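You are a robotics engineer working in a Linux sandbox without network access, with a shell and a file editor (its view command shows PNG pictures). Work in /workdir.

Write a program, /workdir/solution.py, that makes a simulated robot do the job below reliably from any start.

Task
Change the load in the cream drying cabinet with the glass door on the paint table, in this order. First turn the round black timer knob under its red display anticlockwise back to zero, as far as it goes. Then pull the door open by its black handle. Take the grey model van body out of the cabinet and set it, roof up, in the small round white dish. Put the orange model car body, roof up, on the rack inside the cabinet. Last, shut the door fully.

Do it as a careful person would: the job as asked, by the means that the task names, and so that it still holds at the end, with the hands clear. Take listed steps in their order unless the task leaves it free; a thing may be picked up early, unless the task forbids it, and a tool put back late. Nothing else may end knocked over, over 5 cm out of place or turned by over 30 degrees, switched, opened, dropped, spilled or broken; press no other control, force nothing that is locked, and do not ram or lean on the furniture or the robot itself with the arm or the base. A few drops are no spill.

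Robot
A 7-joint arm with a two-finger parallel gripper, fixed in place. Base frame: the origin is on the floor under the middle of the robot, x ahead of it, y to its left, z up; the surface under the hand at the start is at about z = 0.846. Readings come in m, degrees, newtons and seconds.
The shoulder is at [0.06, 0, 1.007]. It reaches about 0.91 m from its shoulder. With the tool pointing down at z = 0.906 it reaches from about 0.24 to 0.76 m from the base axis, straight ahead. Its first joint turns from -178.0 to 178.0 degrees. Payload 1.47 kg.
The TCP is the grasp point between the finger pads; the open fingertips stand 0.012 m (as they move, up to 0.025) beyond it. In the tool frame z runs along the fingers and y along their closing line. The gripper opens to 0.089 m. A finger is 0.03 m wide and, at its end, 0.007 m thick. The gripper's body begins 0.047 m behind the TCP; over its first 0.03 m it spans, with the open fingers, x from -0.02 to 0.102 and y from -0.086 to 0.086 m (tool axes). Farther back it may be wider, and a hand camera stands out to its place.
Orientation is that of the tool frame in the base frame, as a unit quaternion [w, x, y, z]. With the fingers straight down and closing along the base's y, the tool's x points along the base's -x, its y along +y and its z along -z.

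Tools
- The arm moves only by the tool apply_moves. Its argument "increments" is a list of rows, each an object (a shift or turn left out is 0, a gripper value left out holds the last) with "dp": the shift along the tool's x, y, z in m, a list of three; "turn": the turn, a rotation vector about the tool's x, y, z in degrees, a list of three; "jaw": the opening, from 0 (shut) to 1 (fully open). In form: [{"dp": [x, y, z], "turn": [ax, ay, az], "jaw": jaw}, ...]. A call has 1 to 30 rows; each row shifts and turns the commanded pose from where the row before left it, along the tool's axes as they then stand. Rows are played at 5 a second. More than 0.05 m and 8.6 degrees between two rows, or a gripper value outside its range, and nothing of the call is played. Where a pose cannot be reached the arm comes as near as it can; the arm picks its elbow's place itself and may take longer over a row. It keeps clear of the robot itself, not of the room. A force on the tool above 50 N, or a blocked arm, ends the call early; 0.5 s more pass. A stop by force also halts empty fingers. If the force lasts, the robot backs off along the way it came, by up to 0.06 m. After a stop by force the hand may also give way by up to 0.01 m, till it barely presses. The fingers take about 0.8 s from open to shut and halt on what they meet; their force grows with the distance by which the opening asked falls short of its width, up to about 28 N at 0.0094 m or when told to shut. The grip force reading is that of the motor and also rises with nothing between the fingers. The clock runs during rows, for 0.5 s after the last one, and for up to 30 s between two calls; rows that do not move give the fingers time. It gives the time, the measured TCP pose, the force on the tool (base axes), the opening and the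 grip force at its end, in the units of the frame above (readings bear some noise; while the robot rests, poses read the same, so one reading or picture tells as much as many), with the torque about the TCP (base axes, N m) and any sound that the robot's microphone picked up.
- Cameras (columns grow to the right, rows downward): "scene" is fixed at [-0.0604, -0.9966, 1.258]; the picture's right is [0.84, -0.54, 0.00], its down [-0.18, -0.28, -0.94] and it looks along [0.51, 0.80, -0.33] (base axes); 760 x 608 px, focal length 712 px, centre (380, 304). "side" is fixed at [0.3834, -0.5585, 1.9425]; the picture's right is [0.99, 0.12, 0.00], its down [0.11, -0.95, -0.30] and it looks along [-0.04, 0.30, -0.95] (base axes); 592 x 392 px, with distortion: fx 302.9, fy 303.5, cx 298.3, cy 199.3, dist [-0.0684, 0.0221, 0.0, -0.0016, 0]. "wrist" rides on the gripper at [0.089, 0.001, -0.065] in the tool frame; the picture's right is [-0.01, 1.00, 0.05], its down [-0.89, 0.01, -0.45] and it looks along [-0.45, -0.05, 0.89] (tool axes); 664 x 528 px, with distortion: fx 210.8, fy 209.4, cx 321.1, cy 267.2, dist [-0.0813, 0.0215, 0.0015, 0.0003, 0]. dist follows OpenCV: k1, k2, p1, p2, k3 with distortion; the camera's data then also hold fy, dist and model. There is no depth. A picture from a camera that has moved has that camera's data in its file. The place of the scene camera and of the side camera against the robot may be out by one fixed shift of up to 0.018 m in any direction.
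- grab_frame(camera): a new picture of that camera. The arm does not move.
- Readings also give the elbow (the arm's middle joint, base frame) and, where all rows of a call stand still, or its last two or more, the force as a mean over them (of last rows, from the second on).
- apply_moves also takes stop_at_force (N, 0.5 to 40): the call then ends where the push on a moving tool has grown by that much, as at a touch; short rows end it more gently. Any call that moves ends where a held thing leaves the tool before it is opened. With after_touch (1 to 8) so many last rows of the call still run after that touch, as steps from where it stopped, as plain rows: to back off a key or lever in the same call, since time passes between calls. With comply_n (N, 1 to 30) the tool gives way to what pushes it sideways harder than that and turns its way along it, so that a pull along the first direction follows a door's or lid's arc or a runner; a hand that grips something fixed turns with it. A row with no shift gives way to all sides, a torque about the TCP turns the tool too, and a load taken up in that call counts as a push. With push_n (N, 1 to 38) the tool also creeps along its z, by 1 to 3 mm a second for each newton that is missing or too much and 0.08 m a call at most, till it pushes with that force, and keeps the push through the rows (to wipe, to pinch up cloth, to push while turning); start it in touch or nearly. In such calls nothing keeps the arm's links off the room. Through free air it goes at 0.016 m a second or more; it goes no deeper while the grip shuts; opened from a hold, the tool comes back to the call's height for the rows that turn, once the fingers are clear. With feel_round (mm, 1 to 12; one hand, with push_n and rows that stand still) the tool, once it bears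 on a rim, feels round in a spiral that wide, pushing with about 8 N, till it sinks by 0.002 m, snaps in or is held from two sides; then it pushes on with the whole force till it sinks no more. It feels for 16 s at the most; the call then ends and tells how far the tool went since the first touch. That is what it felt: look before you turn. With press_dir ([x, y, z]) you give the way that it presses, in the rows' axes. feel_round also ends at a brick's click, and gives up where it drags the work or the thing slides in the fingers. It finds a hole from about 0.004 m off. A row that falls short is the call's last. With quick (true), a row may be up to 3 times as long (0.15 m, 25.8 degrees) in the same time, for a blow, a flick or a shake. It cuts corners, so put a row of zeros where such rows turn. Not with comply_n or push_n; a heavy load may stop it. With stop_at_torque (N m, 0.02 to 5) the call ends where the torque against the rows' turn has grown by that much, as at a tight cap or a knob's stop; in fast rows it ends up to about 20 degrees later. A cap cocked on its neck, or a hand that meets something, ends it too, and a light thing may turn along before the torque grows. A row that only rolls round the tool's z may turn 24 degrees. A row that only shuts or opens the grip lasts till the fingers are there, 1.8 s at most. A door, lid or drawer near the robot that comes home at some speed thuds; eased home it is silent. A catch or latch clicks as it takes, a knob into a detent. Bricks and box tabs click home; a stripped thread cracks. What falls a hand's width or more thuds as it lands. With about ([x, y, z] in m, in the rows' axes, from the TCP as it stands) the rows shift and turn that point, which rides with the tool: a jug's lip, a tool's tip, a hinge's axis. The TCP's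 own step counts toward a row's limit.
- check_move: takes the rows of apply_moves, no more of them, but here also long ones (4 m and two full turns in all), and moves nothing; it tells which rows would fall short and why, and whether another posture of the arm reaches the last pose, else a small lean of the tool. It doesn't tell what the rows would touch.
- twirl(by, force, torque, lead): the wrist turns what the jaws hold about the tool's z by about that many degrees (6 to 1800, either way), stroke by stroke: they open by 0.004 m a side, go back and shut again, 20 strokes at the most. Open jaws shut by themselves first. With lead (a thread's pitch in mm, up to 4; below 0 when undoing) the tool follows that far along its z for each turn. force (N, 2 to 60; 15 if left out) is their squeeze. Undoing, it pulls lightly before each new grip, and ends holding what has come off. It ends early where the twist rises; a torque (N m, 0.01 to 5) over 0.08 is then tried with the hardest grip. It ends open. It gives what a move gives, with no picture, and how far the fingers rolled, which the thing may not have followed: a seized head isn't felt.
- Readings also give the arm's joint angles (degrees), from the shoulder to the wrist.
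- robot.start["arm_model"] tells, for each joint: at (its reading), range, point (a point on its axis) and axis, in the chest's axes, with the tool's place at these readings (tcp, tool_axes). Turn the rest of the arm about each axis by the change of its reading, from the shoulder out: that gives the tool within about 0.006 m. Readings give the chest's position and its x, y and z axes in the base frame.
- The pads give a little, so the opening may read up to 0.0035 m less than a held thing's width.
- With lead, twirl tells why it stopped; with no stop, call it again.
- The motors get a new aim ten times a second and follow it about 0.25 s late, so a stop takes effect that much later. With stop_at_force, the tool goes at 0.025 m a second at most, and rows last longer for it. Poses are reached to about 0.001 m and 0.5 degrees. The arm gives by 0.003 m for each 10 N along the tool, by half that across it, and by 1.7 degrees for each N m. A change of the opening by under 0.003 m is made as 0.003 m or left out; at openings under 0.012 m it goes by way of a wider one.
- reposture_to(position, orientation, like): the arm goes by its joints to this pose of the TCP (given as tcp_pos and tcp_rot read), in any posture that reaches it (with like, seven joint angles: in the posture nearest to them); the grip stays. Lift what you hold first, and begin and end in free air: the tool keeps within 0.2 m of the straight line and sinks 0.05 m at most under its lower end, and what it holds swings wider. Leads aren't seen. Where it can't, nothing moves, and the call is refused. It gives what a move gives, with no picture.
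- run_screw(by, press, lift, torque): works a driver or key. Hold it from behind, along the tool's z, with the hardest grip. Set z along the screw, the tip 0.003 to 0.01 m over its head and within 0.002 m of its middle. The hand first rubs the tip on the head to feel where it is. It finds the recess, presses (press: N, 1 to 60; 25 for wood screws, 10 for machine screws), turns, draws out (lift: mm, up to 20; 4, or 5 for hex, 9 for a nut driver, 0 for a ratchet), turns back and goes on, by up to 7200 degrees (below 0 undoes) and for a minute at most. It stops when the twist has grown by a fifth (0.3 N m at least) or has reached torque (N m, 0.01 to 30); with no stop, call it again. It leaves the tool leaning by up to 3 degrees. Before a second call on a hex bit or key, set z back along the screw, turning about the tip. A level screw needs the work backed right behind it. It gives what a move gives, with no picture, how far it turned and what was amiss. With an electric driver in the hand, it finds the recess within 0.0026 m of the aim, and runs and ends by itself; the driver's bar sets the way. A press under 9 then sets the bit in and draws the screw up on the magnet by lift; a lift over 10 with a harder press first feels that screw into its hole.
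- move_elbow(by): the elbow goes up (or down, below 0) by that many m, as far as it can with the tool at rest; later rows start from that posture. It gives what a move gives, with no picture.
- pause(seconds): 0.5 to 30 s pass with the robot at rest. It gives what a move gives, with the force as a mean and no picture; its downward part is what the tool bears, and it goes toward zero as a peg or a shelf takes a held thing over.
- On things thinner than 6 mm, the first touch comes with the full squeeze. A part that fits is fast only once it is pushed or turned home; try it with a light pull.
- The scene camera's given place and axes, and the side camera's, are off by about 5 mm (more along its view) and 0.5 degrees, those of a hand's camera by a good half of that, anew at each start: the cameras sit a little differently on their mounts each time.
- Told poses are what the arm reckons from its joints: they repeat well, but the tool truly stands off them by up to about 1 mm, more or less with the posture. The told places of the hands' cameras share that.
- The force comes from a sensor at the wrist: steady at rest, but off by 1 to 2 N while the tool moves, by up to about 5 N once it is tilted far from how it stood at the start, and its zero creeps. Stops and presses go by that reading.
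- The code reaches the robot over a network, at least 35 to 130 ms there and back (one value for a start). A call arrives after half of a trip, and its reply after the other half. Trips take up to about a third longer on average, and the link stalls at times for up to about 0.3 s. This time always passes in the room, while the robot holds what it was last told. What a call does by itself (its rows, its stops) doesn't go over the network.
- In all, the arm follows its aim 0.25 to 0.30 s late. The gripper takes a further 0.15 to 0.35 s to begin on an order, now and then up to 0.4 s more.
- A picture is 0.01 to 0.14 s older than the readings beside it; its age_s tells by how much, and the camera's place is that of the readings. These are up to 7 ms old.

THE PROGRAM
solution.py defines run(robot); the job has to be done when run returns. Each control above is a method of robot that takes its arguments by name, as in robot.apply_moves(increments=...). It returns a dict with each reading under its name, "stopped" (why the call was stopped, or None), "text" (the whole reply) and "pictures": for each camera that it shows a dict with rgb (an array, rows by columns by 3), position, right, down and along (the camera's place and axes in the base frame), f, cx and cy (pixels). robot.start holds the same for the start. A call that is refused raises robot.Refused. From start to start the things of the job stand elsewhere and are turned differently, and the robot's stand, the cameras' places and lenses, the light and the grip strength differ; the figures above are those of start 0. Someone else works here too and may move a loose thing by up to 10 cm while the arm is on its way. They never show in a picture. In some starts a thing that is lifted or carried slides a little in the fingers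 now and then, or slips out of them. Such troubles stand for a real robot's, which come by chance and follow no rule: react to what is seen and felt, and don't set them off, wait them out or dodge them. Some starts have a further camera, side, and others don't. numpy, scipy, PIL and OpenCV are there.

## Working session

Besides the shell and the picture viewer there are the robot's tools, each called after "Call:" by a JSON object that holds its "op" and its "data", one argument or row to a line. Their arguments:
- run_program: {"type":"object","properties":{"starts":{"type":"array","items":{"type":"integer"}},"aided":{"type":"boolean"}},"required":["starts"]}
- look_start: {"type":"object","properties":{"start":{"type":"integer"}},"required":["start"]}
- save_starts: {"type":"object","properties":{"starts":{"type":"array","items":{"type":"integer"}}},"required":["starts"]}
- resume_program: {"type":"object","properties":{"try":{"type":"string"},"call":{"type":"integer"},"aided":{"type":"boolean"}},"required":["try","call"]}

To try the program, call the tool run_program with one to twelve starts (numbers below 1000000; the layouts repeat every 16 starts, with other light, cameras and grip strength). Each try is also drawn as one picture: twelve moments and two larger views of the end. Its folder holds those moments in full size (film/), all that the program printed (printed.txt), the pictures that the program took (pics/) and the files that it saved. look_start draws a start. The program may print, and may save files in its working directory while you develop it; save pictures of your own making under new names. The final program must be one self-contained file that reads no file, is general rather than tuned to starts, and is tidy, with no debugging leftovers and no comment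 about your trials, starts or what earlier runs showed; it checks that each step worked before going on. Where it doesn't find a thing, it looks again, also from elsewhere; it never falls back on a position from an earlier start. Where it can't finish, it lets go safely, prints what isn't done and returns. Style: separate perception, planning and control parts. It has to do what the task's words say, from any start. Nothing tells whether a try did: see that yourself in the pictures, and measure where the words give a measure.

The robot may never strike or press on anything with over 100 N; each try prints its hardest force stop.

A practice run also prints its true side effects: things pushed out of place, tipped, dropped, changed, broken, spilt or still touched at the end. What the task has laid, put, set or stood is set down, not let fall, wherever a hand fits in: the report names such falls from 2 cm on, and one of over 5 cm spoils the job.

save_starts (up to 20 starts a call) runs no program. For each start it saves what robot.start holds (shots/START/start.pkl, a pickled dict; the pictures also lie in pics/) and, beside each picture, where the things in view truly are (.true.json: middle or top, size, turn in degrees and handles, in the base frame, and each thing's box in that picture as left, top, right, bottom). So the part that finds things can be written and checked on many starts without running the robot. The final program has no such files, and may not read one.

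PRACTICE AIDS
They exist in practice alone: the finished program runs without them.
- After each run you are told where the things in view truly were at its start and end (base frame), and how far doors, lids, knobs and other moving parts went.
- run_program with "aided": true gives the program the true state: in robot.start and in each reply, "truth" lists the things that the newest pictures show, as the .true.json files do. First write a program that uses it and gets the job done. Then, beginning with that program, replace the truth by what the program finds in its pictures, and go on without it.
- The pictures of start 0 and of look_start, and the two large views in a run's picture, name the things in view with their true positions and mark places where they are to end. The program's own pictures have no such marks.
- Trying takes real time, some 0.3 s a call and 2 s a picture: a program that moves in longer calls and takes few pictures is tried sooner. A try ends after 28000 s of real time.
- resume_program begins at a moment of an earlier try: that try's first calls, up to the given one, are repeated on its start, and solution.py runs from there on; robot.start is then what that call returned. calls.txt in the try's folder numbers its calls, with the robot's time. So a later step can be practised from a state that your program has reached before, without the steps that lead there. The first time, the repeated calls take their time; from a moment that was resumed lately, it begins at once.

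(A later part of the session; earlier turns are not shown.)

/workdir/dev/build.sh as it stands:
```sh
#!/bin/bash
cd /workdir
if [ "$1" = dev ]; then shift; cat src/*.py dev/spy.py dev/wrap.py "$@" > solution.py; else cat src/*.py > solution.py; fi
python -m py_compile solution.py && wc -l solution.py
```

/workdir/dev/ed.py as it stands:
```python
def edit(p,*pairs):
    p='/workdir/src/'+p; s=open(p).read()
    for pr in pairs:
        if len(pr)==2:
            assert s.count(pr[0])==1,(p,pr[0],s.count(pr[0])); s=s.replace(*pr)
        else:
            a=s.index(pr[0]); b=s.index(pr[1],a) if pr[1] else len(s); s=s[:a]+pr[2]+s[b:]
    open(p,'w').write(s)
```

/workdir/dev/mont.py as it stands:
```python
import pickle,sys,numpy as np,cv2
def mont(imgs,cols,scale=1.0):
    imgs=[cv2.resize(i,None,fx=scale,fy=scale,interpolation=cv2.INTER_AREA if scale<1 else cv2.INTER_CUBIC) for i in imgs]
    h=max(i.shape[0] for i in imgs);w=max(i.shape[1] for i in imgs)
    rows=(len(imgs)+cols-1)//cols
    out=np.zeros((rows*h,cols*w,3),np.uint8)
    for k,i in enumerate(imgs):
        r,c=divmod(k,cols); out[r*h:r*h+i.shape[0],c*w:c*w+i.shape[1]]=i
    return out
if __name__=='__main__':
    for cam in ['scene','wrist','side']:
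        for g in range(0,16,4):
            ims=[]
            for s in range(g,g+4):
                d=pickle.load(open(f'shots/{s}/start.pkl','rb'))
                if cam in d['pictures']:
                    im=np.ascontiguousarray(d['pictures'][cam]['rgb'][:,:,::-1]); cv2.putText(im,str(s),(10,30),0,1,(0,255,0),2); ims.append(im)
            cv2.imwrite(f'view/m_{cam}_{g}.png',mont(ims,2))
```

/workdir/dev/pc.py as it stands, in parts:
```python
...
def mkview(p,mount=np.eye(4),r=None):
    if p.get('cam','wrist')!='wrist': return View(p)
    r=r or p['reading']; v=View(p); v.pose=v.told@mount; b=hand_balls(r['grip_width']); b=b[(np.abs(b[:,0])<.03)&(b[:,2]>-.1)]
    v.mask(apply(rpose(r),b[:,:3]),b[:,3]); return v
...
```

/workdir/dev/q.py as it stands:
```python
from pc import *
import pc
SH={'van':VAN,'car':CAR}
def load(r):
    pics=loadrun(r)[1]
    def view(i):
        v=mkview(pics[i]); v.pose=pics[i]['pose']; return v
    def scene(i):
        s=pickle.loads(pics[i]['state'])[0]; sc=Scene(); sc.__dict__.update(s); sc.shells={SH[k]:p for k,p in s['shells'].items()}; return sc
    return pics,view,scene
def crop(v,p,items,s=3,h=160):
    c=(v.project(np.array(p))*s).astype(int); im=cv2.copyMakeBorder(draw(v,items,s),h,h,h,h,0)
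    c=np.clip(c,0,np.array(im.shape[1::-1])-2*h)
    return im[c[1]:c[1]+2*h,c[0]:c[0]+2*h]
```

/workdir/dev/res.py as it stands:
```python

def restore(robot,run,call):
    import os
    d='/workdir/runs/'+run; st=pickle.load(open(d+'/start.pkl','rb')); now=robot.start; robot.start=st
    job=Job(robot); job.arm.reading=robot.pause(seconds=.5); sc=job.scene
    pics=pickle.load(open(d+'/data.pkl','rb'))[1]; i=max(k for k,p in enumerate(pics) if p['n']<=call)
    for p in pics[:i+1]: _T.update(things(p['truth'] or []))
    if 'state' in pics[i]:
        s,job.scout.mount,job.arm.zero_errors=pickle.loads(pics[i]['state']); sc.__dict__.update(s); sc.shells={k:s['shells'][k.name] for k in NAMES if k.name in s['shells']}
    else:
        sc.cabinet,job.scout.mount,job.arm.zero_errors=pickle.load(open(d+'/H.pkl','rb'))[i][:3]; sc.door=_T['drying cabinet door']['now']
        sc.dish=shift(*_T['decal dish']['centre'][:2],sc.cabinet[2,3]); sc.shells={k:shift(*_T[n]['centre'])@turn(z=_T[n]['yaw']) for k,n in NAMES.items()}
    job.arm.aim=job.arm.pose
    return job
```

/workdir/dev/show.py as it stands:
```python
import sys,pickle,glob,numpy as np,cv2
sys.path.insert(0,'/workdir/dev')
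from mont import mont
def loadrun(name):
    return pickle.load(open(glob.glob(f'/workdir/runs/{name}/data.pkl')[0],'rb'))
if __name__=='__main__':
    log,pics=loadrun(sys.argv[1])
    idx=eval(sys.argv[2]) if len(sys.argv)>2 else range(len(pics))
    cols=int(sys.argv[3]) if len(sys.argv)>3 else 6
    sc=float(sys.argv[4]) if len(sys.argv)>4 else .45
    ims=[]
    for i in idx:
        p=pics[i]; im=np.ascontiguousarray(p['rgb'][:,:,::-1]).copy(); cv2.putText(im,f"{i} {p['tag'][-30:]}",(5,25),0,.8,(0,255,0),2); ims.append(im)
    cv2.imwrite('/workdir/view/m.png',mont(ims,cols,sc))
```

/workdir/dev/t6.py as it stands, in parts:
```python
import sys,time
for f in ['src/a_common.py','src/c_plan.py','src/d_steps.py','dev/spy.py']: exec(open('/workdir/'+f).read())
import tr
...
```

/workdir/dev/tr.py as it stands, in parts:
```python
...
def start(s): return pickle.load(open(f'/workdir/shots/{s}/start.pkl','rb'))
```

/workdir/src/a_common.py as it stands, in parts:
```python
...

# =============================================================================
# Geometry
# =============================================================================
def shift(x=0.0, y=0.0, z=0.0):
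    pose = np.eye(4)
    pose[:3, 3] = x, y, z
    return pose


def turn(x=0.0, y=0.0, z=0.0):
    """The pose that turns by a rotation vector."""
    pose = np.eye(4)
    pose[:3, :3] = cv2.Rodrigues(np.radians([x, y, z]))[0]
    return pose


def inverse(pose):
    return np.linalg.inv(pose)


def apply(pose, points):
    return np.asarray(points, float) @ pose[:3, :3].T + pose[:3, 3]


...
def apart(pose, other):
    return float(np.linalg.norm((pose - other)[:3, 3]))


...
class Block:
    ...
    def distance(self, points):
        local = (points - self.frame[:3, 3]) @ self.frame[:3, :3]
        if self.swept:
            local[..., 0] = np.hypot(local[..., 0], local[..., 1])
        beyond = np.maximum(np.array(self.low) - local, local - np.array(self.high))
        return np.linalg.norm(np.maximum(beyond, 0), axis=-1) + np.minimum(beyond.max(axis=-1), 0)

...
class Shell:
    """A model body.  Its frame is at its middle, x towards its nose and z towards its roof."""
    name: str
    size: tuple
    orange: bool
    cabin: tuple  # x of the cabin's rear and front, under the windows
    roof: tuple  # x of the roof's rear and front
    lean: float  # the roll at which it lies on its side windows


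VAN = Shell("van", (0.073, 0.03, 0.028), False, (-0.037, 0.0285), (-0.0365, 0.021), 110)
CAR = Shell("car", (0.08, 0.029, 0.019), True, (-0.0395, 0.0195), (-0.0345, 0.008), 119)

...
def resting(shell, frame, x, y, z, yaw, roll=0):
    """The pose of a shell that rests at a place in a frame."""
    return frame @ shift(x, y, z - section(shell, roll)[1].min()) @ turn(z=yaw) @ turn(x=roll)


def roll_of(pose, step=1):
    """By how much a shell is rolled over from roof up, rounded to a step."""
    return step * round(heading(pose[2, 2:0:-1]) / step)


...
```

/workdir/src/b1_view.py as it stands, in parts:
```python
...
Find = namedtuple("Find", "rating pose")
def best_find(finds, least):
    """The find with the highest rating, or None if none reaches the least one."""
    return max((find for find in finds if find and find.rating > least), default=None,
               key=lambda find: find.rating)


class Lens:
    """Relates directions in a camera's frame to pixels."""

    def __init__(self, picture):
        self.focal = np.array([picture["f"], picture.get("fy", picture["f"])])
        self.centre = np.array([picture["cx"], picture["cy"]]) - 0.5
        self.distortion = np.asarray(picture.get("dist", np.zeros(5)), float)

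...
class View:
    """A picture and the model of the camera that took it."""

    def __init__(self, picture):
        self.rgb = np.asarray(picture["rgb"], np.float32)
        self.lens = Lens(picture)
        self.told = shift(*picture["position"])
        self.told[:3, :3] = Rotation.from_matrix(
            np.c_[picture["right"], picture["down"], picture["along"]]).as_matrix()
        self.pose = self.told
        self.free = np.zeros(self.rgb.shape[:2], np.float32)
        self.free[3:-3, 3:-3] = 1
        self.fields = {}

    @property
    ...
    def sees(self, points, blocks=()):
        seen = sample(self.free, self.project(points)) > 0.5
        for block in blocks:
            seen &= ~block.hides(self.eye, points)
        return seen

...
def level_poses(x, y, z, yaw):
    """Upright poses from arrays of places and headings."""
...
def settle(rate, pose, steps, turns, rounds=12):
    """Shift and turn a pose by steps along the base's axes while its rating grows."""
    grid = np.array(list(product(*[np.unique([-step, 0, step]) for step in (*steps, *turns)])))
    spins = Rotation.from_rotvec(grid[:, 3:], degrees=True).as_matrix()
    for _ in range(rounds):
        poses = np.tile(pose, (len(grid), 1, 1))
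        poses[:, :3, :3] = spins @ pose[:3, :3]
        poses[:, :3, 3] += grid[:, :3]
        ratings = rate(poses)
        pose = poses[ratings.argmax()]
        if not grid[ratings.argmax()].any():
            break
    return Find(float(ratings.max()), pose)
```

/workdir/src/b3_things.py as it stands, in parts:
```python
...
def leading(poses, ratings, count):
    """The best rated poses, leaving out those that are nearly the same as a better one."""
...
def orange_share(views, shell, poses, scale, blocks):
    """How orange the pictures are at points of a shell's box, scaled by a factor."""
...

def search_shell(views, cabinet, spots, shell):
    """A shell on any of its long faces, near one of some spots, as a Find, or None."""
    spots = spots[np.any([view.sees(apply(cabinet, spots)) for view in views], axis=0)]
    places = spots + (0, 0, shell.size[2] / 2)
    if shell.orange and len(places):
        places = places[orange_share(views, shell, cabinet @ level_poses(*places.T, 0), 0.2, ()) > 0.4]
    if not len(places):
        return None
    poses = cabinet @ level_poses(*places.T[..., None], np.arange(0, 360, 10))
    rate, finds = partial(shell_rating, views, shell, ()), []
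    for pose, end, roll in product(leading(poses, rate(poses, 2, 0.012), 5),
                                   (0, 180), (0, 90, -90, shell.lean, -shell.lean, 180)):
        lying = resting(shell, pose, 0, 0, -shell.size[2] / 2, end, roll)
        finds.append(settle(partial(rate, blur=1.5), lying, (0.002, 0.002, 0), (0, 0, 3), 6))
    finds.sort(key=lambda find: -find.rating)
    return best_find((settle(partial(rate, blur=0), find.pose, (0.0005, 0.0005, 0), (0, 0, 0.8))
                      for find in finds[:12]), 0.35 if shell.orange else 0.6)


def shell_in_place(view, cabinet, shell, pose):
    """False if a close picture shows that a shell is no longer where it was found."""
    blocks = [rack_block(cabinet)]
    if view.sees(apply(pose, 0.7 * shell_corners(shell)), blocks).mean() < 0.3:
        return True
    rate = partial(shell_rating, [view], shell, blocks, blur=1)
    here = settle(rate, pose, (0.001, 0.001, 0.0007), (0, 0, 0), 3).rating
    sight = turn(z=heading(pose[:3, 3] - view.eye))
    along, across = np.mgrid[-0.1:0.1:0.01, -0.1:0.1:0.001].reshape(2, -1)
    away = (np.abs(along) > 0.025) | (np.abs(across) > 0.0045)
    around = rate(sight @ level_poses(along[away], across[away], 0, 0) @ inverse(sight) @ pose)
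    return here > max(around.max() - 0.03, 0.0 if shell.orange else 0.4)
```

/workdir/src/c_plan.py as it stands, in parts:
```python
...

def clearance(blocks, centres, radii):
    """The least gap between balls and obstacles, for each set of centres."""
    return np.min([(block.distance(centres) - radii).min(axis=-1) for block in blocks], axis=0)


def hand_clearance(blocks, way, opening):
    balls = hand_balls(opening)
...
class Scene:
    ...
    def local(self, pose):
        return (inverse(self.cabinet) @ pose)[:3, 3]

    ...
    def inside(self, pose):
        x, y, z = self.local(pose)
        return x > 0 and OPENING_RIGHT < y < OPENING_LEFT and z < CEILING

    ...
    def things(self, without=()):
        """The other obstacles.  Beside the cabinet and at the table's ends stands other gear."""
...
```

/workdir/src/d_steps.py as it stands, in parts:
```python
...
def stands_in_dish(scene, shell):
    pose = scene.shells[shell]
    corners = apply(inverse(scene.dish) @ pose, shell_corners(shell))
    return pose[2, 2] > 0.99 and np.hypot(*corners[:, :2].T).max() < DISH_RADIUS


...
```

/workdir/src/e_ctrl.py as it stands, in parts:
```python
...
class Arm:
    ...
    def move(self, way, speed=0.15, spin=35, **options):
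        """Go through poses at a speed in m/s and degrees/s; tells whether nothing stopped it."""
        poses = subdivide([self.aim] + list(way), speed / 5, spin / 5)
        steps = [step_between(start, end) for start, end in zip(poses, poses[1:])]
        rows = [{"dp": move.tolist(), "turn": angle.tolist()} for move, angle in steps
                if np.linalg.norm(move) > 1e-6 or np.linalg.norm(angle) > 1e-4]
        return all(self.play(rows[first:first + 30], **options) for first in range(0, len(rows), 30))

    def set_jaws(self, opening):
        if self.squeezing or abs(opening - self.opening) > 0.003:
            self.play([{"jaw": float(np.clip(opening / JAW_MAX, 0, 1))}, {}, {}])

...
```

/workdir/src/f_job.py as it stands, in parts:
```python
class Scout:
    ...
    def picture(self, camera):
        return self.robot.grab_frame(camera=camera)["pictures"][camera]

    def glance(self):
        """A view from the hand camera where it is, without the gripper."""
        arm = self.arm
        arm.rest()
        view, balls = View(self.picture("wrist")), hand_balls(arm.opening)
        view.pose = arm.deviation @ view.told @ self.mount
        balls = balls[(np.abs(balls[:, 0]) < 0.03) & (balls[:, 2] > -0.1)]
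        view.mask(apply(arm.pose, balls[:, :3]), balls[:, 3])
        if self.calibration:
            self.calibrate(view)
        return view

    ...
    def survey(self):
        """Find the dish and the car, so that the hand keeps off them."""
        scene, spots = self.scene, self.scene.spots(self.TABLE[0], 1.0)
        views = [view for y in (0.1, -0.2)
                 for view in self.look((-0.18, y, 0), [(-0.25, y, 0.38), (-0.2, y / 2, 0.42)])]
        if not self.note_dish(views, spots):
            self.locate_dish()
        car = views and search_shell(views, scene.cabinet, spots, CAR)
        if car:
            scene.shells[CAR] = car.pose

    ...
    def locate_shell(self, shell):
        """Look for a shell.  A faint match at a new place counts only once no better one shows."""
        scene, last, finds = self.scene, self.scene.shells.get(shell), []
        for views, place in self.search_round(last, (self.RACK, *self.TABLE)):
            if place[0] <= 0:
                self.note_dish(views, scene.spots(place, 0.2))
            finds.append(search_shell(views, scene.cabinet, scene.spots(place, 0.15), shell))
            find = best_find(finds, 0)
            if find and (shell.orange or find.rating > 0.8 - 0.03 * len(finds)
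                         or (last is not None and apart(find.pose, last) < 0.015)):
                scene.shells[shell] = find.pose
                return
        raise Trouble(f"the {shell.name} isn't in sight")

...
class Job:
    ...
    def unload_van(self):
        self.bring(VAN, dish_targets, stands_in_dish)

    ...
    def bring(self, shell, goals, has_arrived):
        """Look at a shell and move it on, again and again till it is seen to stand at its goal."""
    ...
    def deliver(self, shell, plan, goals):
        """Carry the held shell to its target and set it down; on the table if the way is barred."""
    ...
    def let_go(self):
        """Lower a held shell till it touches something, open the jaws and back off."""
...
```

View /workdir/view/m.png

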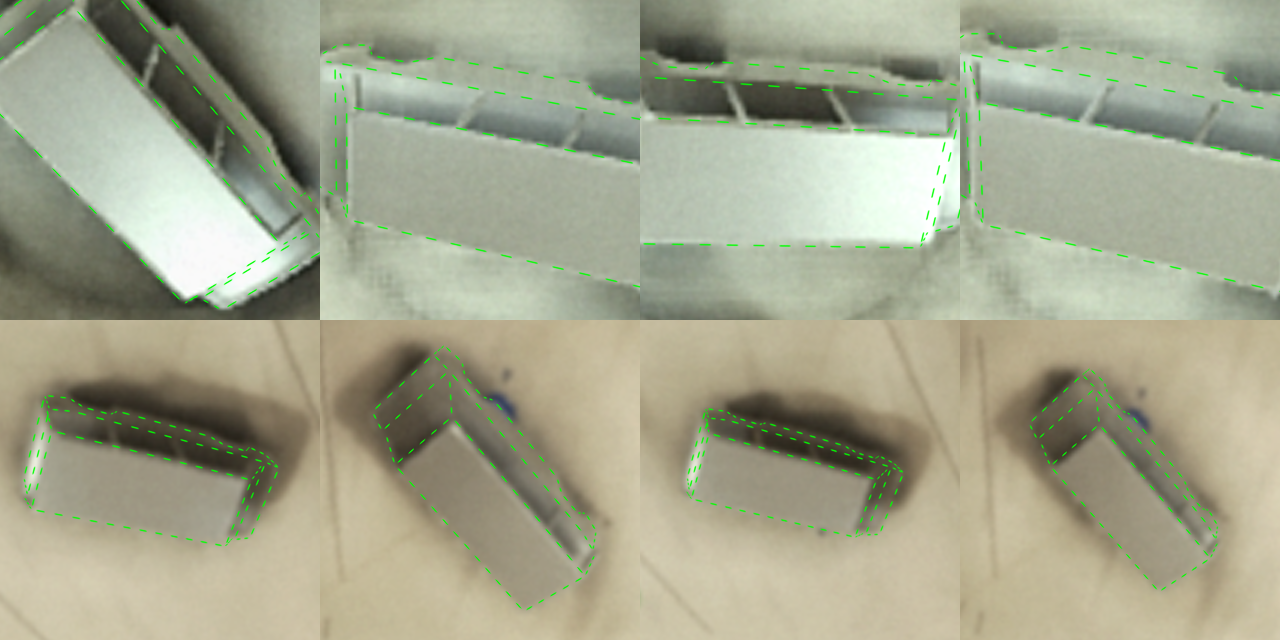

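```bash
cd /workdir/dev && cat > q2.py <<'E'
import pickle,glob,numpy as np
o=[]
for f in sorted(glob.glob('../shots/*/start.pkl'))+sorted(glob.glob('../runs/0*/start.pkl')):
    s=pickle.load(open(f,'rb')); p=s['pictures'].get('wrist')
    if p is None: continue
    h,w=p['rgb'].shape[:2]
    o.append((round(p['f']),w,h,round(np.degrees(2*np.arctan(w/2/p['f']))),round(np.degrees(2*np.arctan(h/2/p['f']))),f.split('/')[2].split('start')[-1]))
print(*sorted(set(o)))
E
python q2.py; cat ../src/b2_cabinet.py
```

```text
(188, 664, 528, 121, 109, '320') (192, 664, 528, 120, 108, '14') (201, 664, 528, 118, 105, '108') (204, 664, 528, 117, 105, '218') (204, 664, 528, 117, 105, '219') (204, 664, 528, 117, 105, '330') (206, 664, 528, 116, 104, '325') (207, 664, 528, 116, 104, '105') (207, 664, 528, 116, 104, '214') (208, 664, 528, 116, 103, '328') (208, 664, 528, 116, 103, '8') (208, 664, 528, 116, 104, '104') (208, 664, 528, 116, 104, '209') (210, 664, 528, 115, 103, '17') (211, 664, 528, 115, 103, '0') (214, 664, 528, 114, 102, '15') (215, 664, 528, 114, 102, '223') (216, 664, 528, 114, 101, '103') (216, 664, 528, 114, 101, '324') (218, 664, 528, 113, 101, '11') (218, 664, 528, 113, 101, '13') (219, 664, 528, 113, 101, '12') (219, 664, 528, 113, 101, '2') (220, 664, 528, 113, 100, '18') (221, 664, 528, 113, 100, '334') (222, 664, 528, 112, 100, '208') (223, 664, 528, 112, 100, '212') (223, 664, 528, 112, 100, '9') (224, 664, 528, 112, 99, '109') (224, 664, 528, 112, 99, '222') (224, 664, 528, 112, 99, '323') (226, 664, 528, 111, 99, '97') (227, 664, 528, 111, 99, '215') (228, 664, 528, 111, 98, '326') (228, 664, 528, 111, 98, '6') (229, 664, 528, 111, 98, '4') (231, 664, 528, 110, 98, '19') (231, 664, 528, 110, 98, '211') (232, 664, 528, 110, 97, '3') (232, 664, 528, 110, 97,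 '329') (234, 664, 528, 110, 97, '100') (234, 664, 528, 110, 97, '99') (236, 664, 528, 109, 96, '1') (237, 664, 528, 109, 96, '16') (239, 664, 528, 109, 96, '331') (240, 664, 528, 108, 96, '327') (241, 664, 528, 108, 95, '110') (242, 664, 528, 108, 95, '10') (245, 664, 528, 107, 94, '102') (251, 664, 528, 106, 93, '322') (259, 664, 528, 104, 91, '7') (290, 664, 528, 98, 85, '333') (294, 664, 528, 97, 84, '5') (298, 664, 528, 96, 83, '335') (343, 664, 528, 88, 75, '332') (353, 664, 528, 86, 74, '321')
CABINET_OUTLINE = np.concatenate([
    box_outline((0, CABINET_RIGHT, CABINET_FOOT), (CABINET_DEPTH, CABINET_LEFT, CABINET_TOP), 0.015),
    panel_outline(0, (OPENING_RIGHT, SILL), (OPENING_LEFT, CEILING), 0.015),
    panel_outline(DISPLAY[0], DISPLAY[1:] - DISPLAY_SIZE / 2, DISPLAY[1:] + DISPLAY_SIZE / 2, 0.005),
    peg_outline(KNOB, KNOB_RADIUS, 20), peg_outline(BUTTON, BUTTON_RADIUS, 12)])
DOOR_OUTLINE = np.concatenate([
    box_outline(*DOOR_LEAF, 0.015),
    loft(*(HANDLE + ring(HANDLE_RADIUS, end * HANDLE_LENGTH / 2, 12) for end in (-1, 1)), 0.006),
    panel_outline(0, DOOR_LEAF[0, 1:] + DOOR_RAIL, DOOR_LEAF[1, 1:] - DOOR_RAIL, 0.015)])


def red_spots(view):
    """The middles of red patches, among them the display's digits."""
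    red, green, blue = np.moveaxis(view.colours, -1, 0)
    mask = ((red > 1.45 * np.maximum(green, blue)) & (red > 0.3) & (view.free > 0)).astype(np.uint8)
    mask = cv2.morphologyEx(mask, cv2.MORPH_CLOSE, np.ones((9, 9), np.uint8))
    _, _, stats, middles = cv2.connectedComponentsWithStats(mask)
    return middles[(stats[:, cv2.CC_STAT_AREA] > 12) & (stats[:, cv2.CC_STAT_AREA] < 6000)]


def panel_likeness(view, poses):
    """How much there is a dark knob and a green button on a pale panel, for each cabinet pose."""
    pale = list(product([0], (-0.028, 0.026), (0.08, 0.16)))
    spots = [KNOB + (0, 0.005, -0.005), BUTTON + (0, 0, 0.004), BUTTON - (0, 0, 0.004)] + pale
    colours = sample(view.colours, view.project(place_all(poses, np.array(spots)))) + 1e-3
    panel = np.median(colours[:, 3:].min(axis=2), axis=1)
    dark = 1 - colours[:, 0].max(axis=1) / panel
    green = (1 - colours[:, 1:3, 0] / colours[:, 1:3, 1]).max(axis=1)
    return np.clip(dark / 0.4, 0, 1) * (1 + np.clip(green / 0.3, 0, 1)) / 2 * (panel > 0.25)


def search_cabinet(view):
    """The cabinet's rough pose from one picture, with a rating, or None."""
    poses = []
    for ray in map(view.ray, red_spots(view)):
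        x, y, z = (view.eye + np.geomspace(0.15, 2.5, 200)[:, None] * ray - (0, 0, DISPLAY[2])).T
        likely = (np.abs(z - TABLE_HEIGHT) < 0.04) & (np.hypot(x, y) < 1.0)
        poses += list(level_poses(*(part[likely, None] for part in (x, y, z)),
                                  heading(ray) + np.arange(-78, 79, 3)))
    poses = np.reshape(poses, (-1, 4, 4))
    poses = poses[panel_likeness(view, poses) > 0.4] if len(poses) else poses
    if not len(poses):
        return None

    def rate(poses, blur):
        return agreement([view], CABINET_OUTLINE, poses, blur) + 0.2 * panel_likeness(view, poses)

    return best_find((settle(partial(rate, blur=1), pose, (0.003, 0.003, 0.0015), (0, 0, 1))
                      for pose in poses[np.argsort(-rate(poses, 2.5))[:6]]), 0.55)


def door_rating(views, cabinet, poses, blur):
    """How well the pictures show the door at each pose, by its edges and its black handle."""
    rating = agreement(views, DOOR_OUTLINE, poses, blur, cabinet_blocks(cabinet))
    bar = place_all(poses, HANDLE + np.outer(np.linspace(-0.03, 0.03, 5), (0, 0, 1)))
    for view in views:
        outside = ((view.eye - poses[:, :3, 3]) * poses[:, :3, 0]).sum(axis=1) < 0
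        pale = np.clip(3 * sample(view.colours, view.project(bar)).max(axis=2) - 1, 0, 1)
        rating -= 0.4 * outside * (pale * view.sees(bar)).mean(axis=1) / len(views)
    return rating


def search_door(views, cabinet, low, high):
    """The door's angle within a range, or None.  The door may seem a little off its hinge."""
    slips, middle = np.mgrid[-1:2, -1:2].reshape(2, -1).T, np.zeros(2)
    for step, slip, blur in ((1.0, 0.0015, 2), (0.4, 0.0008, 1), (0.15, 0.0004, 0.7)):
        guesses = list(product(np.arange(low, high, step), middle + slip * slips))
        ratings = door_rating(views, cabinet, np.array(
            [door_frame(cabinet, angle) @ shift(0, *off) for angle, off in guesses]), blur)
        angle, middle = guesses[ratings.argmax()]
        low, high = angle - 2 * step, angle + 2 * step
    return float(angle) if ratings.max() > 0.4 else None


def read_knob(view, cabinet):
    """How far clockwise from straight up the knob's white mark points, or None if it isn't seen."""
    slips = np.linspace(-0.002, 0.002, 11)
    guesses = np.array(list(product(range(-60, 300, 2), slips, slips[::5])))
    spokes = np.array([cabinet @ shift(-KNOB_DEPTH, *KNOB[1:]) @ turn(x=angle) @ shift(0, y, z)
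                       for angle, y, z in guesses])
    points = np.array(list(product([0], (-0.0028, 0, 0.0028), np.linspace(0.001, 0.0105, 8))))
    brightness = sample(view.rgb.mean(axis=2) * view.free, view.project(place_all(spokes, points)))
    right, mark, left = np.moveaxis(brightness.reshape(-1, 3, 8), 1, 0)
    contrast = (mark - (left + right) / 2).mean(axis=1)
    if contrast.max() <= 0.25 * np.median(brightness):
        return None
    return float(guesses[contrast.argmax(), 0])


def nearest_edges(view, outline, pose, blocks, reach):
    """The picture's edges next to an outline: its points, their edges' pixels and normals."""
    pixels, vectors, facing = (part[0] for part in traces(view, outline, pose[None]))
    shown = facing & view.sees(apply(pose, outline[:, 0]), blocks)
    pixels, along = pixels[shown], unit(vectors[shown])
    normals = along[:, ::-1] * (1, -1)
    offsets = np.arange(-reach - 2, reach + 2.1, 0.25)
    lines = pixels[:, None] + offsets[:, None] * normals[:, None]
    profile = np.mean([sample(view.rgb, lines + k * along[:, None]) for k in (-1.5, 0, 1.5)], axis=0)
    slope = 4 * np.linalg.norm(ndimage.gaussian_filter1d(profile, 2.8, axis=1, order=1), axis=2)
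    peaks = (slope == ndimage.maximum_filter1d(slope, 5, axis=1)) & (np.abs(offsets) <= reach)
    merit = peaks * np.sqrt(slope) * np.exp(-(offsets / reach) ** 2) * (slope > 4)
    found, best = merit.max(axis=1) > 0, merit.argmax(axis=1)
    return outline[shown, 0][found], lines[found, best[found]], normals[found]


def robust_fit(misses, values, spread, scale):
    """The values that make most misses small against a scale, and that are small against their spread."""
    def residuals(shares):
        miss = misses(shares * spread) / scale
        return np.r_[0.7 * np.sign(miss) * np.sqrt(np.log1p(miss ** 2)), shares]

    return least_squares(residuals, values / spread, max_nfev=8, ftol=1e-4).x * spread


@dataclass
class Edges:
    """Points of the cabinet, each with a pixel on the picture's edge through it and its normal."""
    points: np.ndarray
    pixels: np.ndarray
    normals: np.ndarray

    def misses(self, lens, pose):
        """By how many pixels the points miss their edges, at a pose in the camera's frame."""
        return ((lens.pixels(apply(pose, self.points)) - self.pixels) * self.normals).sum(axis=1)


def trace_cabinet(view, cabinet, door):
    """The Edges of the cabinet and its door near where they are expected, or None."""
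    def placed(values):
        body = view.pose @ shift(*values[:3]) @ turn(*values[3:6]) @ inverse(view.pose) @ cabinet
        return body, door_frame(body, door + values[6])

    def misses(values):
        return np.concatenate([Edges(*part).misses(view.lens, inverse(view.pose) @ pose)
                               for part, pose in zip(parts, placed(values))])

    values, hits = np.zeros(7), []
    for reach in (10, 7, 5, 3, 2, 2):
        body, leaf = placed(values)
        blocks = cabinet_blocks(body) + [Block(leaf, *DOOR_LEAF)]
        parts = [nearest_edges(view, CABINET_OUTLINE, body, blocks, reach),
                 nearest_edges(view, DOOR_OUTLINE, leaf, blocks, reach)]
        values = robust_fit(misses, values, np.r_[[0.003] * 3, 1, 1, 1, 2], reach / 4)
        hits.append(np.abs(misses(values)) < 0.7)
    parts[1][0][:] = apply(door_frame(np.eye(4), door + values[6]), parts[1][0])
    return Edges(*map(np.vstack, zip(*parts))) if hits[-1].sum() > max(len(hits[0]) / 2, 60) else None


class Calibration:
    """The cabinet's pose, the hand camera's seat on its bracket and the zero errors of the arm's
    joints, fitted to the cabinet's edges in all of the hand camera's pictures."""

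    SPREAD = np.r_[[0.05] * 3, 10, 0.002, 0.003, 0.004, [0.3] * 3, np.radians([0.05] * 7)]

    def __init__(self, chain, guess):
        self.chain, self.guess = chain, guess
        self.values = np.zeros(len(self.SPREAD))
        self.sightings = []

    def unpack(self, values):
        return (self.guess @ shift(*values[:3]) @ turn(z=values[3]),
                shift(*values[4:7]) @ turn(*values[7:10]), values[10:])

    def add(self, view, posture, edges):
        """Fit anew with one more picture; gives the cabinet, the seat and the zero errors."""
        self.sightings.append((view.told, posture, edges))
        cameras, postures, traced = zip(*self.sightings)

        def misses(values):
            cabinet, mount, errors = self.unpack(values)
            poses = inverse(self.chain.deviation(np.array(postures), errors) @ cameras @ mount)
            return np.concatenate([edges.misses(view.lens, pose @ cabinet)
                                   for edges, pose in zip(traced, poses)])

        for scale in (2, 0.5):
            self.values = robust_fit(misses, self.values, self.SPREAD, scale)
        return self.unpack(self.values)
```

```bash
cd /workdir/dev && python show.py 018_start321 "[2,3,4,5,6,7,8,9,10,12,13,14,15,16,19,24,25,26]" 6 .25; head -12 ../runs/018_start321/out.log
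```

```text
locate_cabinet p6 [ 0.6646 -0.034   0.8551] door 11.1 None
   rating 1.0 2
survey p8 dish [-0.144 -0.261  0.   ] car [-0.267  0.007  0.009] yaw 151 roll 0 up 1.00
knob_setting p9 60.0 None
  #29  click 
  #30  click 
turn_knob p9 True
knob_setting p10 2.0 None
locate_door p11 11.4 None
lead_handle p11 False 91.2
locate_door p12 91.2 None
   rating 0.77 2
```

View /workdir/view/m.png

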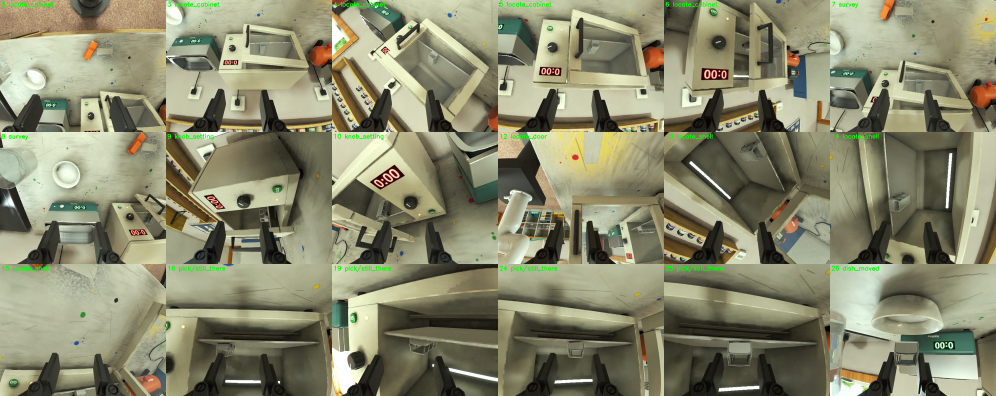

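```bash
cd /workdir/dev && cat > q3.py <<'E'
from q import *
def small(p,F=230):
    s=min(1,F/p['f']); p=dict(p); p['rgb']=cv2.resize(np.asarray(p['rgb'],np.float32),None,fx=s,fy=s,interpolation=cv2.INTER_AREA)
    for k in ('f','fy','cx','cy'): p[k]=p[k]*s
    return p
for r in ('018_start321','018_start332','018_start335'):
    pics,view,scene=load(r); i=0; o=[]
    while i<len(pics)-2:
        if pics[i]['tag']=='locate_shell'==pics[i+1]['tag']:
            sc=scene(i+2)
            for sh,p in sc.shells.items():
                V=[view(k) for k in (i,i+1)]; W=[mkview(small(pics[k])) for k in (i,i+1)]
                for w,v in zip(W,V): w.pose=v.pose
                if max(apart(v.pose,p) for v in V)>.33 or not all(v.sees(p[None,:3,3]) for v in V): continue
                a,b=(settle(partial(shell_rating,X,sh,(),blur=0),p,(.0005,.0005,0),(0,0,.8)).rating for X in (V,W))
                o.append(f'{sh.name}{i} {a:.2f}>{b:.2f}')
            i+=2
        else: i+=1
    print(r,*o)
E
OMP_NUM_THREADS=1 python q3.py; grep -h -A12 '"drying cabinet rack"' ../shots/0/pics/*.true.json ../shots/0/*.true.json 2>/dev/null | tr -d ' \n' | cut -c1-400
```

```text
018_start321 van17 0.85>0.90 van20 0.11>0.16 van22 0.85>0.95 van27 0.77>0.88 car29 0.94>1.02 car33 0.65>0.71 car37 0.72>0.81 van39 0.65>0.69
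018_start332 van14 0.82>0.87 van19 0.78>0.92 car21 0.97>1.05 car25 0.57>0.64 car29 0.67>0.79 van31 0.92>1.08
018_start335 van13 0.91>0.97 van16 0.92>0.97 van19 0.12>0.16 van21 0.87>0.87 car26 0.87>0.98 van26 0.95>0.98 car28 1.00>1.02 car32 0.82>0.85 car36 0.75>0.81 van38 0.90>0.94
{"time_s":0.0,"things":[{"name":"dryingcabinettimer","centre":[0.619,-0.307,0.966],"handles":[[0.616,-0.307,0.966]],"moves":"turns","axis":[1.0,0.1,0.0],"pivot":[0.628,-0.306,0.966],"now":60.0,"shut_open":[0.0,100.0],"box":[512,267,533,289]},{"name":"dryingcabinetdoor","centre":[0.602,-0.14,0.971],"handles":[[0.577,-0.247,0.971]],"moves":"turns","axis":[0.0,0.0,-1.0],"pivot":[0.583,-0.014,0.946],"
```

```bash
cd /workdir/dev && cat > e2.py <<'E'
from ed import edit
edit('b1_view.py',
("""    def __init__(self, picture):
        self.focal = np.array([picture["f"], picture.get("fy", picture["f"])])
        self.centre = np.array([picture["cx"], picture["cy"]]) - 0.5
""","""    def __init__(self, picture, scale):
        self.focal = scale * np.array([picture["f"], picture.get("fy", picture["f"])])
        self.centre = scale * np.array([picture["cx"], picture["cy"]]) - 0.5
"""),
('''    """A picture and the model of the camera that took it."""

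    def __init__(self, picture):
        self.rgb = np.asarray(picture["rgb"], np.float32)
        self.lens = Lens(picture)
''','''    """A picture, scaled down to a focal length at most, and the model of the camera that took it."""

    def __init__(self, picture, focal=np.inf):
        scale = min(1.0, focal / picture["f"])
        self.rgb = cv2.resize(np.asarray(picture["rgb"], np.float32), None, fx=scale, fy=scale,
                              interpolation=cv2.INTER_AREA if scale < 0.6 else cv2.INTER_CUBIC)
        self.rgb, self.lens = np.maximum(self.rgb, 0), Lens(picture, scale)
'''),
("""    spins = Rotation.from_rotvec(grid""","""    grid = grid[np.count_nonzero(grid, axis=1) <= 3]
    spins = Rotation.from_rotvec(grid"""))
edit('b3_things.py',
("def search_shell(","def shell_in_place",'''def match_shell(views, shell, poses, free):
    """The best Find near poses of a shell, on any of its long faces; if free, it may also tilt."""
    def refined(pose, blur, step, rounds):
        return settle(partial(rate, blur=blur), pose, np.multiply(step, (1, 1, free)),
                      np.multiply(1500 * step, (free, free, 1)), rounds)

    rate = partial(shell_rating, views, shell, ())
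    finds = [refined(resting(shell, pose, 0, 0, -shell.size[2] / 2, end, roll), 1.5, 0.002, 6)
             for pose, end, roll in product(leading(poses, rate(poses, 2, 0.012), 5), (0, 180),
                                            (0, 90, -90, shell.lean, -shell.lean, 180))]
    finds.sort(key=lambda find: -find.rating)
    return best_find((refined(find.pose, 0, 0.0005, 12) for find in finds[:12]), -np.inf)


def search_shell(views, cabinet, spots, shell):
    """A shell that lies level or with one end propped up near one of some spots: a Find, or None."""
    spots = spots[np.any([view.sees(apply(cabinet, spots)) for view in views], axis=0)]
    places = spots + (0, 0, shell.size[2] / 2)
    if shell.orange and len(places):
        places = places[orange_share(views, shell, cabinet @ level_poses(*places.T, 0), 0.2, ()) > 0.4]
    if not len(places):
        return None
    poses = cabinet @ level_poses(*places.T[..., None], np.arange(0, 360, 10))
    finds = [match_shell(views, shell, poses, False)]
    if finds[0].rating < shell.sure:
        propped = np.vstack([poses @ shift(z=np.radians(abs(pitch)) * 0.45 * shell.size[0])
                             @ turn(y=pitch) for pitch in (-30, -16, 16, 30)])
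        rating, pose = match_shell(views, shell, propped, True)
        finds.append(Find(rating - 0.1, pose))
    return best_find(finds, shell.sure - 0.3)


'''))
edit('a_common.py',
("""side windows
""","""side windows
    sure: float  # the rating from which a match in the pictures is beyond doubt
"""),("0.021), 110)","0.021), 110, 0.8)"),("0.008), 119)","0.008), 119, 0.6)"))
edit('f_job.py',
('View(self.picture("wrist")), hand','View(self.picture("wrist"), 250), hand'),
("""            if find and (shell.orange or find.rating > 0.8 - 0.03 * len(finds)
                         or (last is not None and apart(find.pose, last) < 0.015)):
""","""            if find and (find.rating > shell.sure - min(0.03 * len(finds), 0.2)
                         or (last is not None and np.abs(find.pose - last).max() < 0.15
                             and apart(find.pose, last) < 0.01)):
"""))
E
python e2.py && sed -i 's/v=View(p); v.pose/v=View(p,250); v.pose/' pc.py && cat > drop.py <<'E'

def droppers(job,seed,n,where):
    rng=np.random.default_rng(seed); left=[n]; deliver=job.deliver
    def d(shell,plan,goals):
        if left[0] and plan.grip.width<.05 and roll_of(plan.target)==0 and where(job,plan,rng):
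            left[0]-=1; a=job.arm; sc=job.scene
            pose=a.pose@inverse(plan.grip.held); print('DROP',sc.local(pose).round(3)); a.set_jaws(.05); job.loaded=False
            sc.shells[shell]=pose if sc.inside(pose) else shift(z=-sc.local(pose)[2])@pose; job.let_go()
        else: deliver(shell,plan,goals)
    job.deliver=d; return left
def rim(job,plan,rng):
    sc=job.scene
    if sc.inside(plan.target): return False
    job.arm.move(plan.carry[:3] if sc.inside(sc.shells[VAN]) else plan.carry[:2],speed=.08)
    a=rng.uniform(0,7); r=rng.uniform(.03,.06); p=job.arm.aim@inverse(plan.grip.held)
    g=sc.dish[:3,3]+(r*np.cos(a),r*np.sin(a),.068); job.arm.move([shift(*g-p[:3,3])@job.arm.aim],speed=.08); return True
def van_drops(job,seed,n):
    left=droppers(job,seed,n,rim)
    while left[0]:
        k=left[0]; job.bring(VAN,dish_targets,lambda sc,sh:left[0]<k and stands_in_dish(sc,sh) or (left[0]<k-2))
    job.unload_van()
E
grep -n "PICK" ../runs/018_start324/out.log ../runs/018_start333/out.log ../runs/018_start334/out.log | cut -c1-90
cat > r2.py <<'E'
def _run(robot):
    van_drops(restore(robot,'018_start324',CALL),1,6)
E
OMP_NUM_THREADS=1 timeout 550 python p32.py van
```

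```text
../runs/018_start324/out.log:15:PICK #61 van pitch 41 w 0.03 cost 0.34 to [-0.18  -0.239  
../runs/018_start324/out.log:27:PICK #95 car pitch 47 w 0.029 cost 0.34 to [0.027 0.155 0.
../runs/018_start324/out.log:35:PICK #115 car pitch 22 w 0.029 cost 0.00 to [0.09  0.155 0
../runs/018_start333/out.log:14:PICK #71 van pitch 41 w 0.03 cost 0.18 to [-0.211 -0.175  
../runs/018_start333/out.log:26:PICK #109 car pitch 52 w 0.029 cost 0.48 to [0.027 0.155 0
../runs/018_start333/out.log:34:PICK #131 car pitch 22 w 0.029 cost 0.00 to [0.09  0.155 0
../runs/018_start334/out.log:16:PICK #72 van pitch 41 w 0.03 cost 0.34 to [-0.234 -0.214  
../runs/018_start334/out.log:27:PICK #113 van pitch 65 w 0.03 cost 0.00 to [-0.234 -0.214 
../runs/018_start334/out.log:39:PICK #149 car pitch 52 w 0.029 cost 0.48 to [0.027 0.155 0
../runs/018_start334/out.log:47:PICK #174 car pitch 22 w 0.029 cost 0.00 to [0.09  0.155 0
```

```bash
cd /workdir/dev && cat > q4.py <<'E'
from q import *
_m=match_shell
def ms(*a):
    t=time.time(); f=_m(*a); print('  free',a[3],len(a[2]),'%.2f'%f.rating,SC.local(f.pose).round(3),'pitch %.0f roll %d'%(np.degrees(np.arcsin(f.pose[2,0])),roll_of(f.pose)),'%.1fs'%(time.time()-t),flush=True); return f
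pc.match_shell=ms
for r,i,j in (('018_start334',17,25),('018_start321',39,41)):
    pics,view,scene=load(r); SC=sc=scene(j); V=[view(i),view(i+1)]
    search_shell(V,sc.cabinet,sc.spots(sc.local(sc.shells[VAN]),.15),VAN)
print(len(pickle.load(open('cases2.pkl','rb'))))
E
OMP_NUM_THREADS=1 timeout 300 python q4.py
```

```text
  free False 83160 0.72 [-0.091  0.132  0.014] pitch 0 roll 0 1.9s
  free True 332640 0.77 [-0.091  0.133  0.013] pitch -1 roll 1 9.4s
  free False 96012 0.85 [-0.144 -0.261  0.018] pitch 0 roll 0 2.2s
112
```

```bash
cd /workdir/dev && cat > e3.py <<'E'
from ed import edit
C='''def clearance(blocks, centres, radii):
    """The least gap between balls and obstacles, for each set of centres."""
    return np.min([(block.distance(centres) - radii).min(axis=-1) for block in blocks], axis=0)


'''
edit('c_plan.py',(C,''))
edit('a_common.py',("""# =============================================================================
# Shapes of the things""",C+"""# =============================================================================
# Shapes of the things"""))
edit('b3_things.py',
('''def search_shell(views, cabinet, spots, shell):
    """A shell that lies level or with one end propped up near one of some spots: a Find, or None."""''',
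'''def search_shell(views, cabinet, spots, shell, props):
    """A shell near one of some spots, level or with one end on a prop, as a Find, or None."""'''),
("""    if finds[0].rating < shell.sure:
""","""    poses = poses[np.abs(clearance(props, poses[:, None, :3, 3], 0)) < shell.size[0] / 2]
    if finds[0].rating < shell.sure and len(poses):
"""))
edit('f_job.py',
("search_shell(views, scene.cabinet, spots, CAR)","search_shell(views, scene.cabinet, spots, CAR, scene.things())"),
("""            finds.append(search_shell(views, scene.cabinet, scene.spots(place, 0.15), shell))
""","""            finds.append(search_shell(views, scene.cabinet, scene.spots(place, 0.15), shell,
                                      scene.things([shell])))
"""))
E
python e3.py && sed -i 's/,VAN)$/,VAN,sc.things([VAN]))/' q4.py && OMP_NUM_THREADS=1 timeout 300 python q4.py; sed -n 50,62p ../runs/018_start324/calls.txt | cut -c1-80; sed -i 's/CALL/58/' r2.py
```

```text
  free False 83160 0.72 [-0.091  0.132  0.014] pitch 0 roll 0 1.9s
  free True 61632 0.38 [-0.049  0.258  0.014] pitch -24 roll -11 4.0s
  free False 96012 0.85 [-0.144 -0.261  0.018] pitch 0 roll 0 2.1s
112
50 85.0 s reposture_to
51 86.8 s apply_moves
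52 87.9 s pause
53 88.0 s grab_frame
54 93.1 s apply_moves
55 94.1 s pause
56 94.2 s grab_frame
57 103.4 s reposture_to
58 105.4 s reposture_to
59 107.6 s reposture_to
60 109.7 s reposture_to
61 112.2 s apply_moves
62 115.0 s apply_moves
```

```bash
cd /workdir && sed -i 's/,58)/,56)/' dev/r2.py && dev/build.sh dev dev/res.py dev/drop.py dev/r2.py
```

```text
2060 solution.py
```

Call:
{"op": "resume_program", "data": {
  "try": "018_start324",
  "call": 56,
  "aided": true
}}

```text
start 324: the program crashed; ended at 400 s after 118 calls; force stops 0; side effects: none; picture: runs/019_start324/film.png
truly, at the start (base frame, m): drying cabinet timer middle [0.628, -0.17, 0.974], turned to 60.0 degrees (shut 0.0, open 100.0); drying cabinet door middle [0.646, -0.004, 0.979], turned to 0.0 degrees (shut 0.0, open 110.0); primed van body shell middle [0.692, -0.041, 0.942], turned -7.0 degrees; decal dish middle [0.432, -0.387, 0.87], turned -111.0 degrees; wagon body shell middle [0.361, -0.07, 0.864], turned -172.0 degrees; drying cabinet start button middle [0.633, -0.187, 0.904], slid to -0.0 (shut 0.0, open 0.002); ultrasonic start button middle [0.606, -0.459, 0.899], slid to -0.0 (shut 0.0, open 0.002)
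truly, at the end (base frame, m): drying cabinet timer middle [0.628, -0.17, 0.974], turned to 0.3 degrees (shut 0.0, open 100.0); drying cabinet door middle [0.527, 0.138, 0.979], turned to 92.3 degrees (shut 0.0, open 110.0); primed van body shell middle [0.345, -0.419, 0.891], turned -135.0 degrees; decal dish middle [0.432, -0.387, 0.87], turned -111.0 degrees; wagon body shell middle [0.361, -0.07, 0.864], turned -172.0 degrees; drying cabinet rack top [0.745, -0.017, 0.928], turned -97.0 degrees; drying cabinet start button middle [0.632, -0.187, 0.904], slid to -0.0 (shut 0.0, open 0.002); bare race car body shell middle [0.446, 0.359, 0.862], turned 13.0 degrees; drying cabinet middle [0.761, -0.059, 0.972], turned -97.0 degrees; bare coupe body shell middle [0.437, 0.428, 0.863], turned 10.0 degrees; tank relief valve middle [0.726, 0.312, 0.926], slid to -0.0 (shut 0.0, open 0.008)
truly, parts that move: drying cabinet timer turns from 0 (shut) to 100 (open) degrees: 60 at the start, 0 to 60.3 on the way, 0.3 at the end; drying cabinet door turns from 0 (shut) to 110 (open) degrees: 0 at the start, 0 to 92.3 on the way, 92.3 at the end; drying cabinet start button slides from 0 (shut) to 2 (open) mm: -0 at the start, -0 to -0 on the way, -0 at the end; ultrasonic start button slides from 0 (shut) to 2 (open) mm: -0 at the start, -0 to -0 on the way, -0 at the end; tank relief valve slides from 0 (shut) to 8 (open) mm: -0 at the start, -0 to -0 on the way, -0 at the end; compressor switch turns from -12 (shut) to 12 (open) degrees: -12 at the start, -12 to -12 on the way, -12 at the end; airbrush trigger slides from 0 (shut) to 4 (open) mm: -0 at the start, -0 to -0 on the way, -0 at the end; compressor fan turns from 0 (shut) to 360 (open) degrees: 0 at the start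, 0 to 0 on the way, 0 at the end
cpu 119 pics 28 MB 714
Traceback (most recent call last):
  File "solution.py", line 2022, in run
    try: _run(R)
         ~~~~^^^
  File "solution.py", line 2060, in _run
    van_drops(restore(robot,'018_start324',56),1,6)
    ~~~~~~~~~^^^^^^^^^^^^^^^^^^^^^^^^^^^^^^^^^^^^^^
  File "solution.py", line 2057, in van_drops
    k=left[0]; job.bring(VAN,dish_targets,lambda sc,sh:left[0]<k and stands_in_dish(sc,sh) or (left[0]<k-2))
               ~~~~~~~~~^^^^^^^^^^^^^^^^^^^^^^^^^^^^^^^^^^^^^^^^^^^^^^^^^^^^^^^^^^^^^^^^^^^^^^^^^^^^^^^^^^^^
  File "solution.py", line 1828, in bring
    self.scout.locate_shell(shell)
    ~~~~~~~~~~~~~~~~~~~~~~~^^^^^^^
  File "solution.py", line 1974, in g
    try: r=f(self,*a)
           ~^^^^^^^^^
  File "solution.py", line 1648, in locate_shell
    raise Trouble(f"the {shell.name} isn't in sight")
<run_path>.Trouble: the van isn't in sight
```

```bash
cd /workdir && grep -v "still_there p[0-9]* True\|pick p[0-9]* True\|dish_moved p[0-9]* False" runs/019_*/out.log | cut -c1-130
```

```text
   rating 0.8 2
locate_shell p1 van [0.039 0.135 0.088] yaw 0 roll 0 up 1.00 ERR [-1.  -0.4  0.7] 0 tilt 0
PICK #13 van pitch 41 w 0.03 cost 0.18 to [-0.18  -0.239  0.018]
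DROP [-0.23  -0.269  0.068]
LET_GO False
   rating None 2
   rating None 2
   rating None 2
   rating None 2
   rating None 2
   rating None 2
   rating None 2
   rating None 2
   rating None 2
   rating None 2
   rating None 2
   rating None 2
```

```bash
cd /workdir/dev && cat > q5.py <<'E'
from q import *
pics,view,scene=load(sys.argv[1]); ims=[]
N={'van':'primed van body shell','car':'wagon body shell'}[sys.argv[2]]
for i in eval(sys.argv[3]):
    t=things(pics[i]['truth']).get(N)
    if not t: continue
    print(i,t['centre'],t['size'],t['yaw'],t['tilt'],apply(inverse(pics[i]['cab']),t['centre']).round(3)); ims.append(crop(view(i),t['centre'],[],2,130))
cv2.imwrite('../view/m.png',mont(ims,4))
E
python q5.py 019_start324 van "range(4,8)"
```

```text
4 [0.345, -0.419, 0.891] [0.073, 0.03, 0.028] -135.0 90 [-0.262 -0.28   0.036]
5 [0.345, -0.419, 0.891] [0.073, 0.03, 0.028] -135.0 90 [-0.262 -0.28   0.036]
6 [0.345, -0.419, 0.891] [0.073, 0.03, 0.028] -135.0 90 [-0.262 -0.28   0.036]
7 [0.345, -0.419, 0.891] [0.073, 0.03, 0.028] -135.0 90 [-0.262 -0.28   0.036]
```

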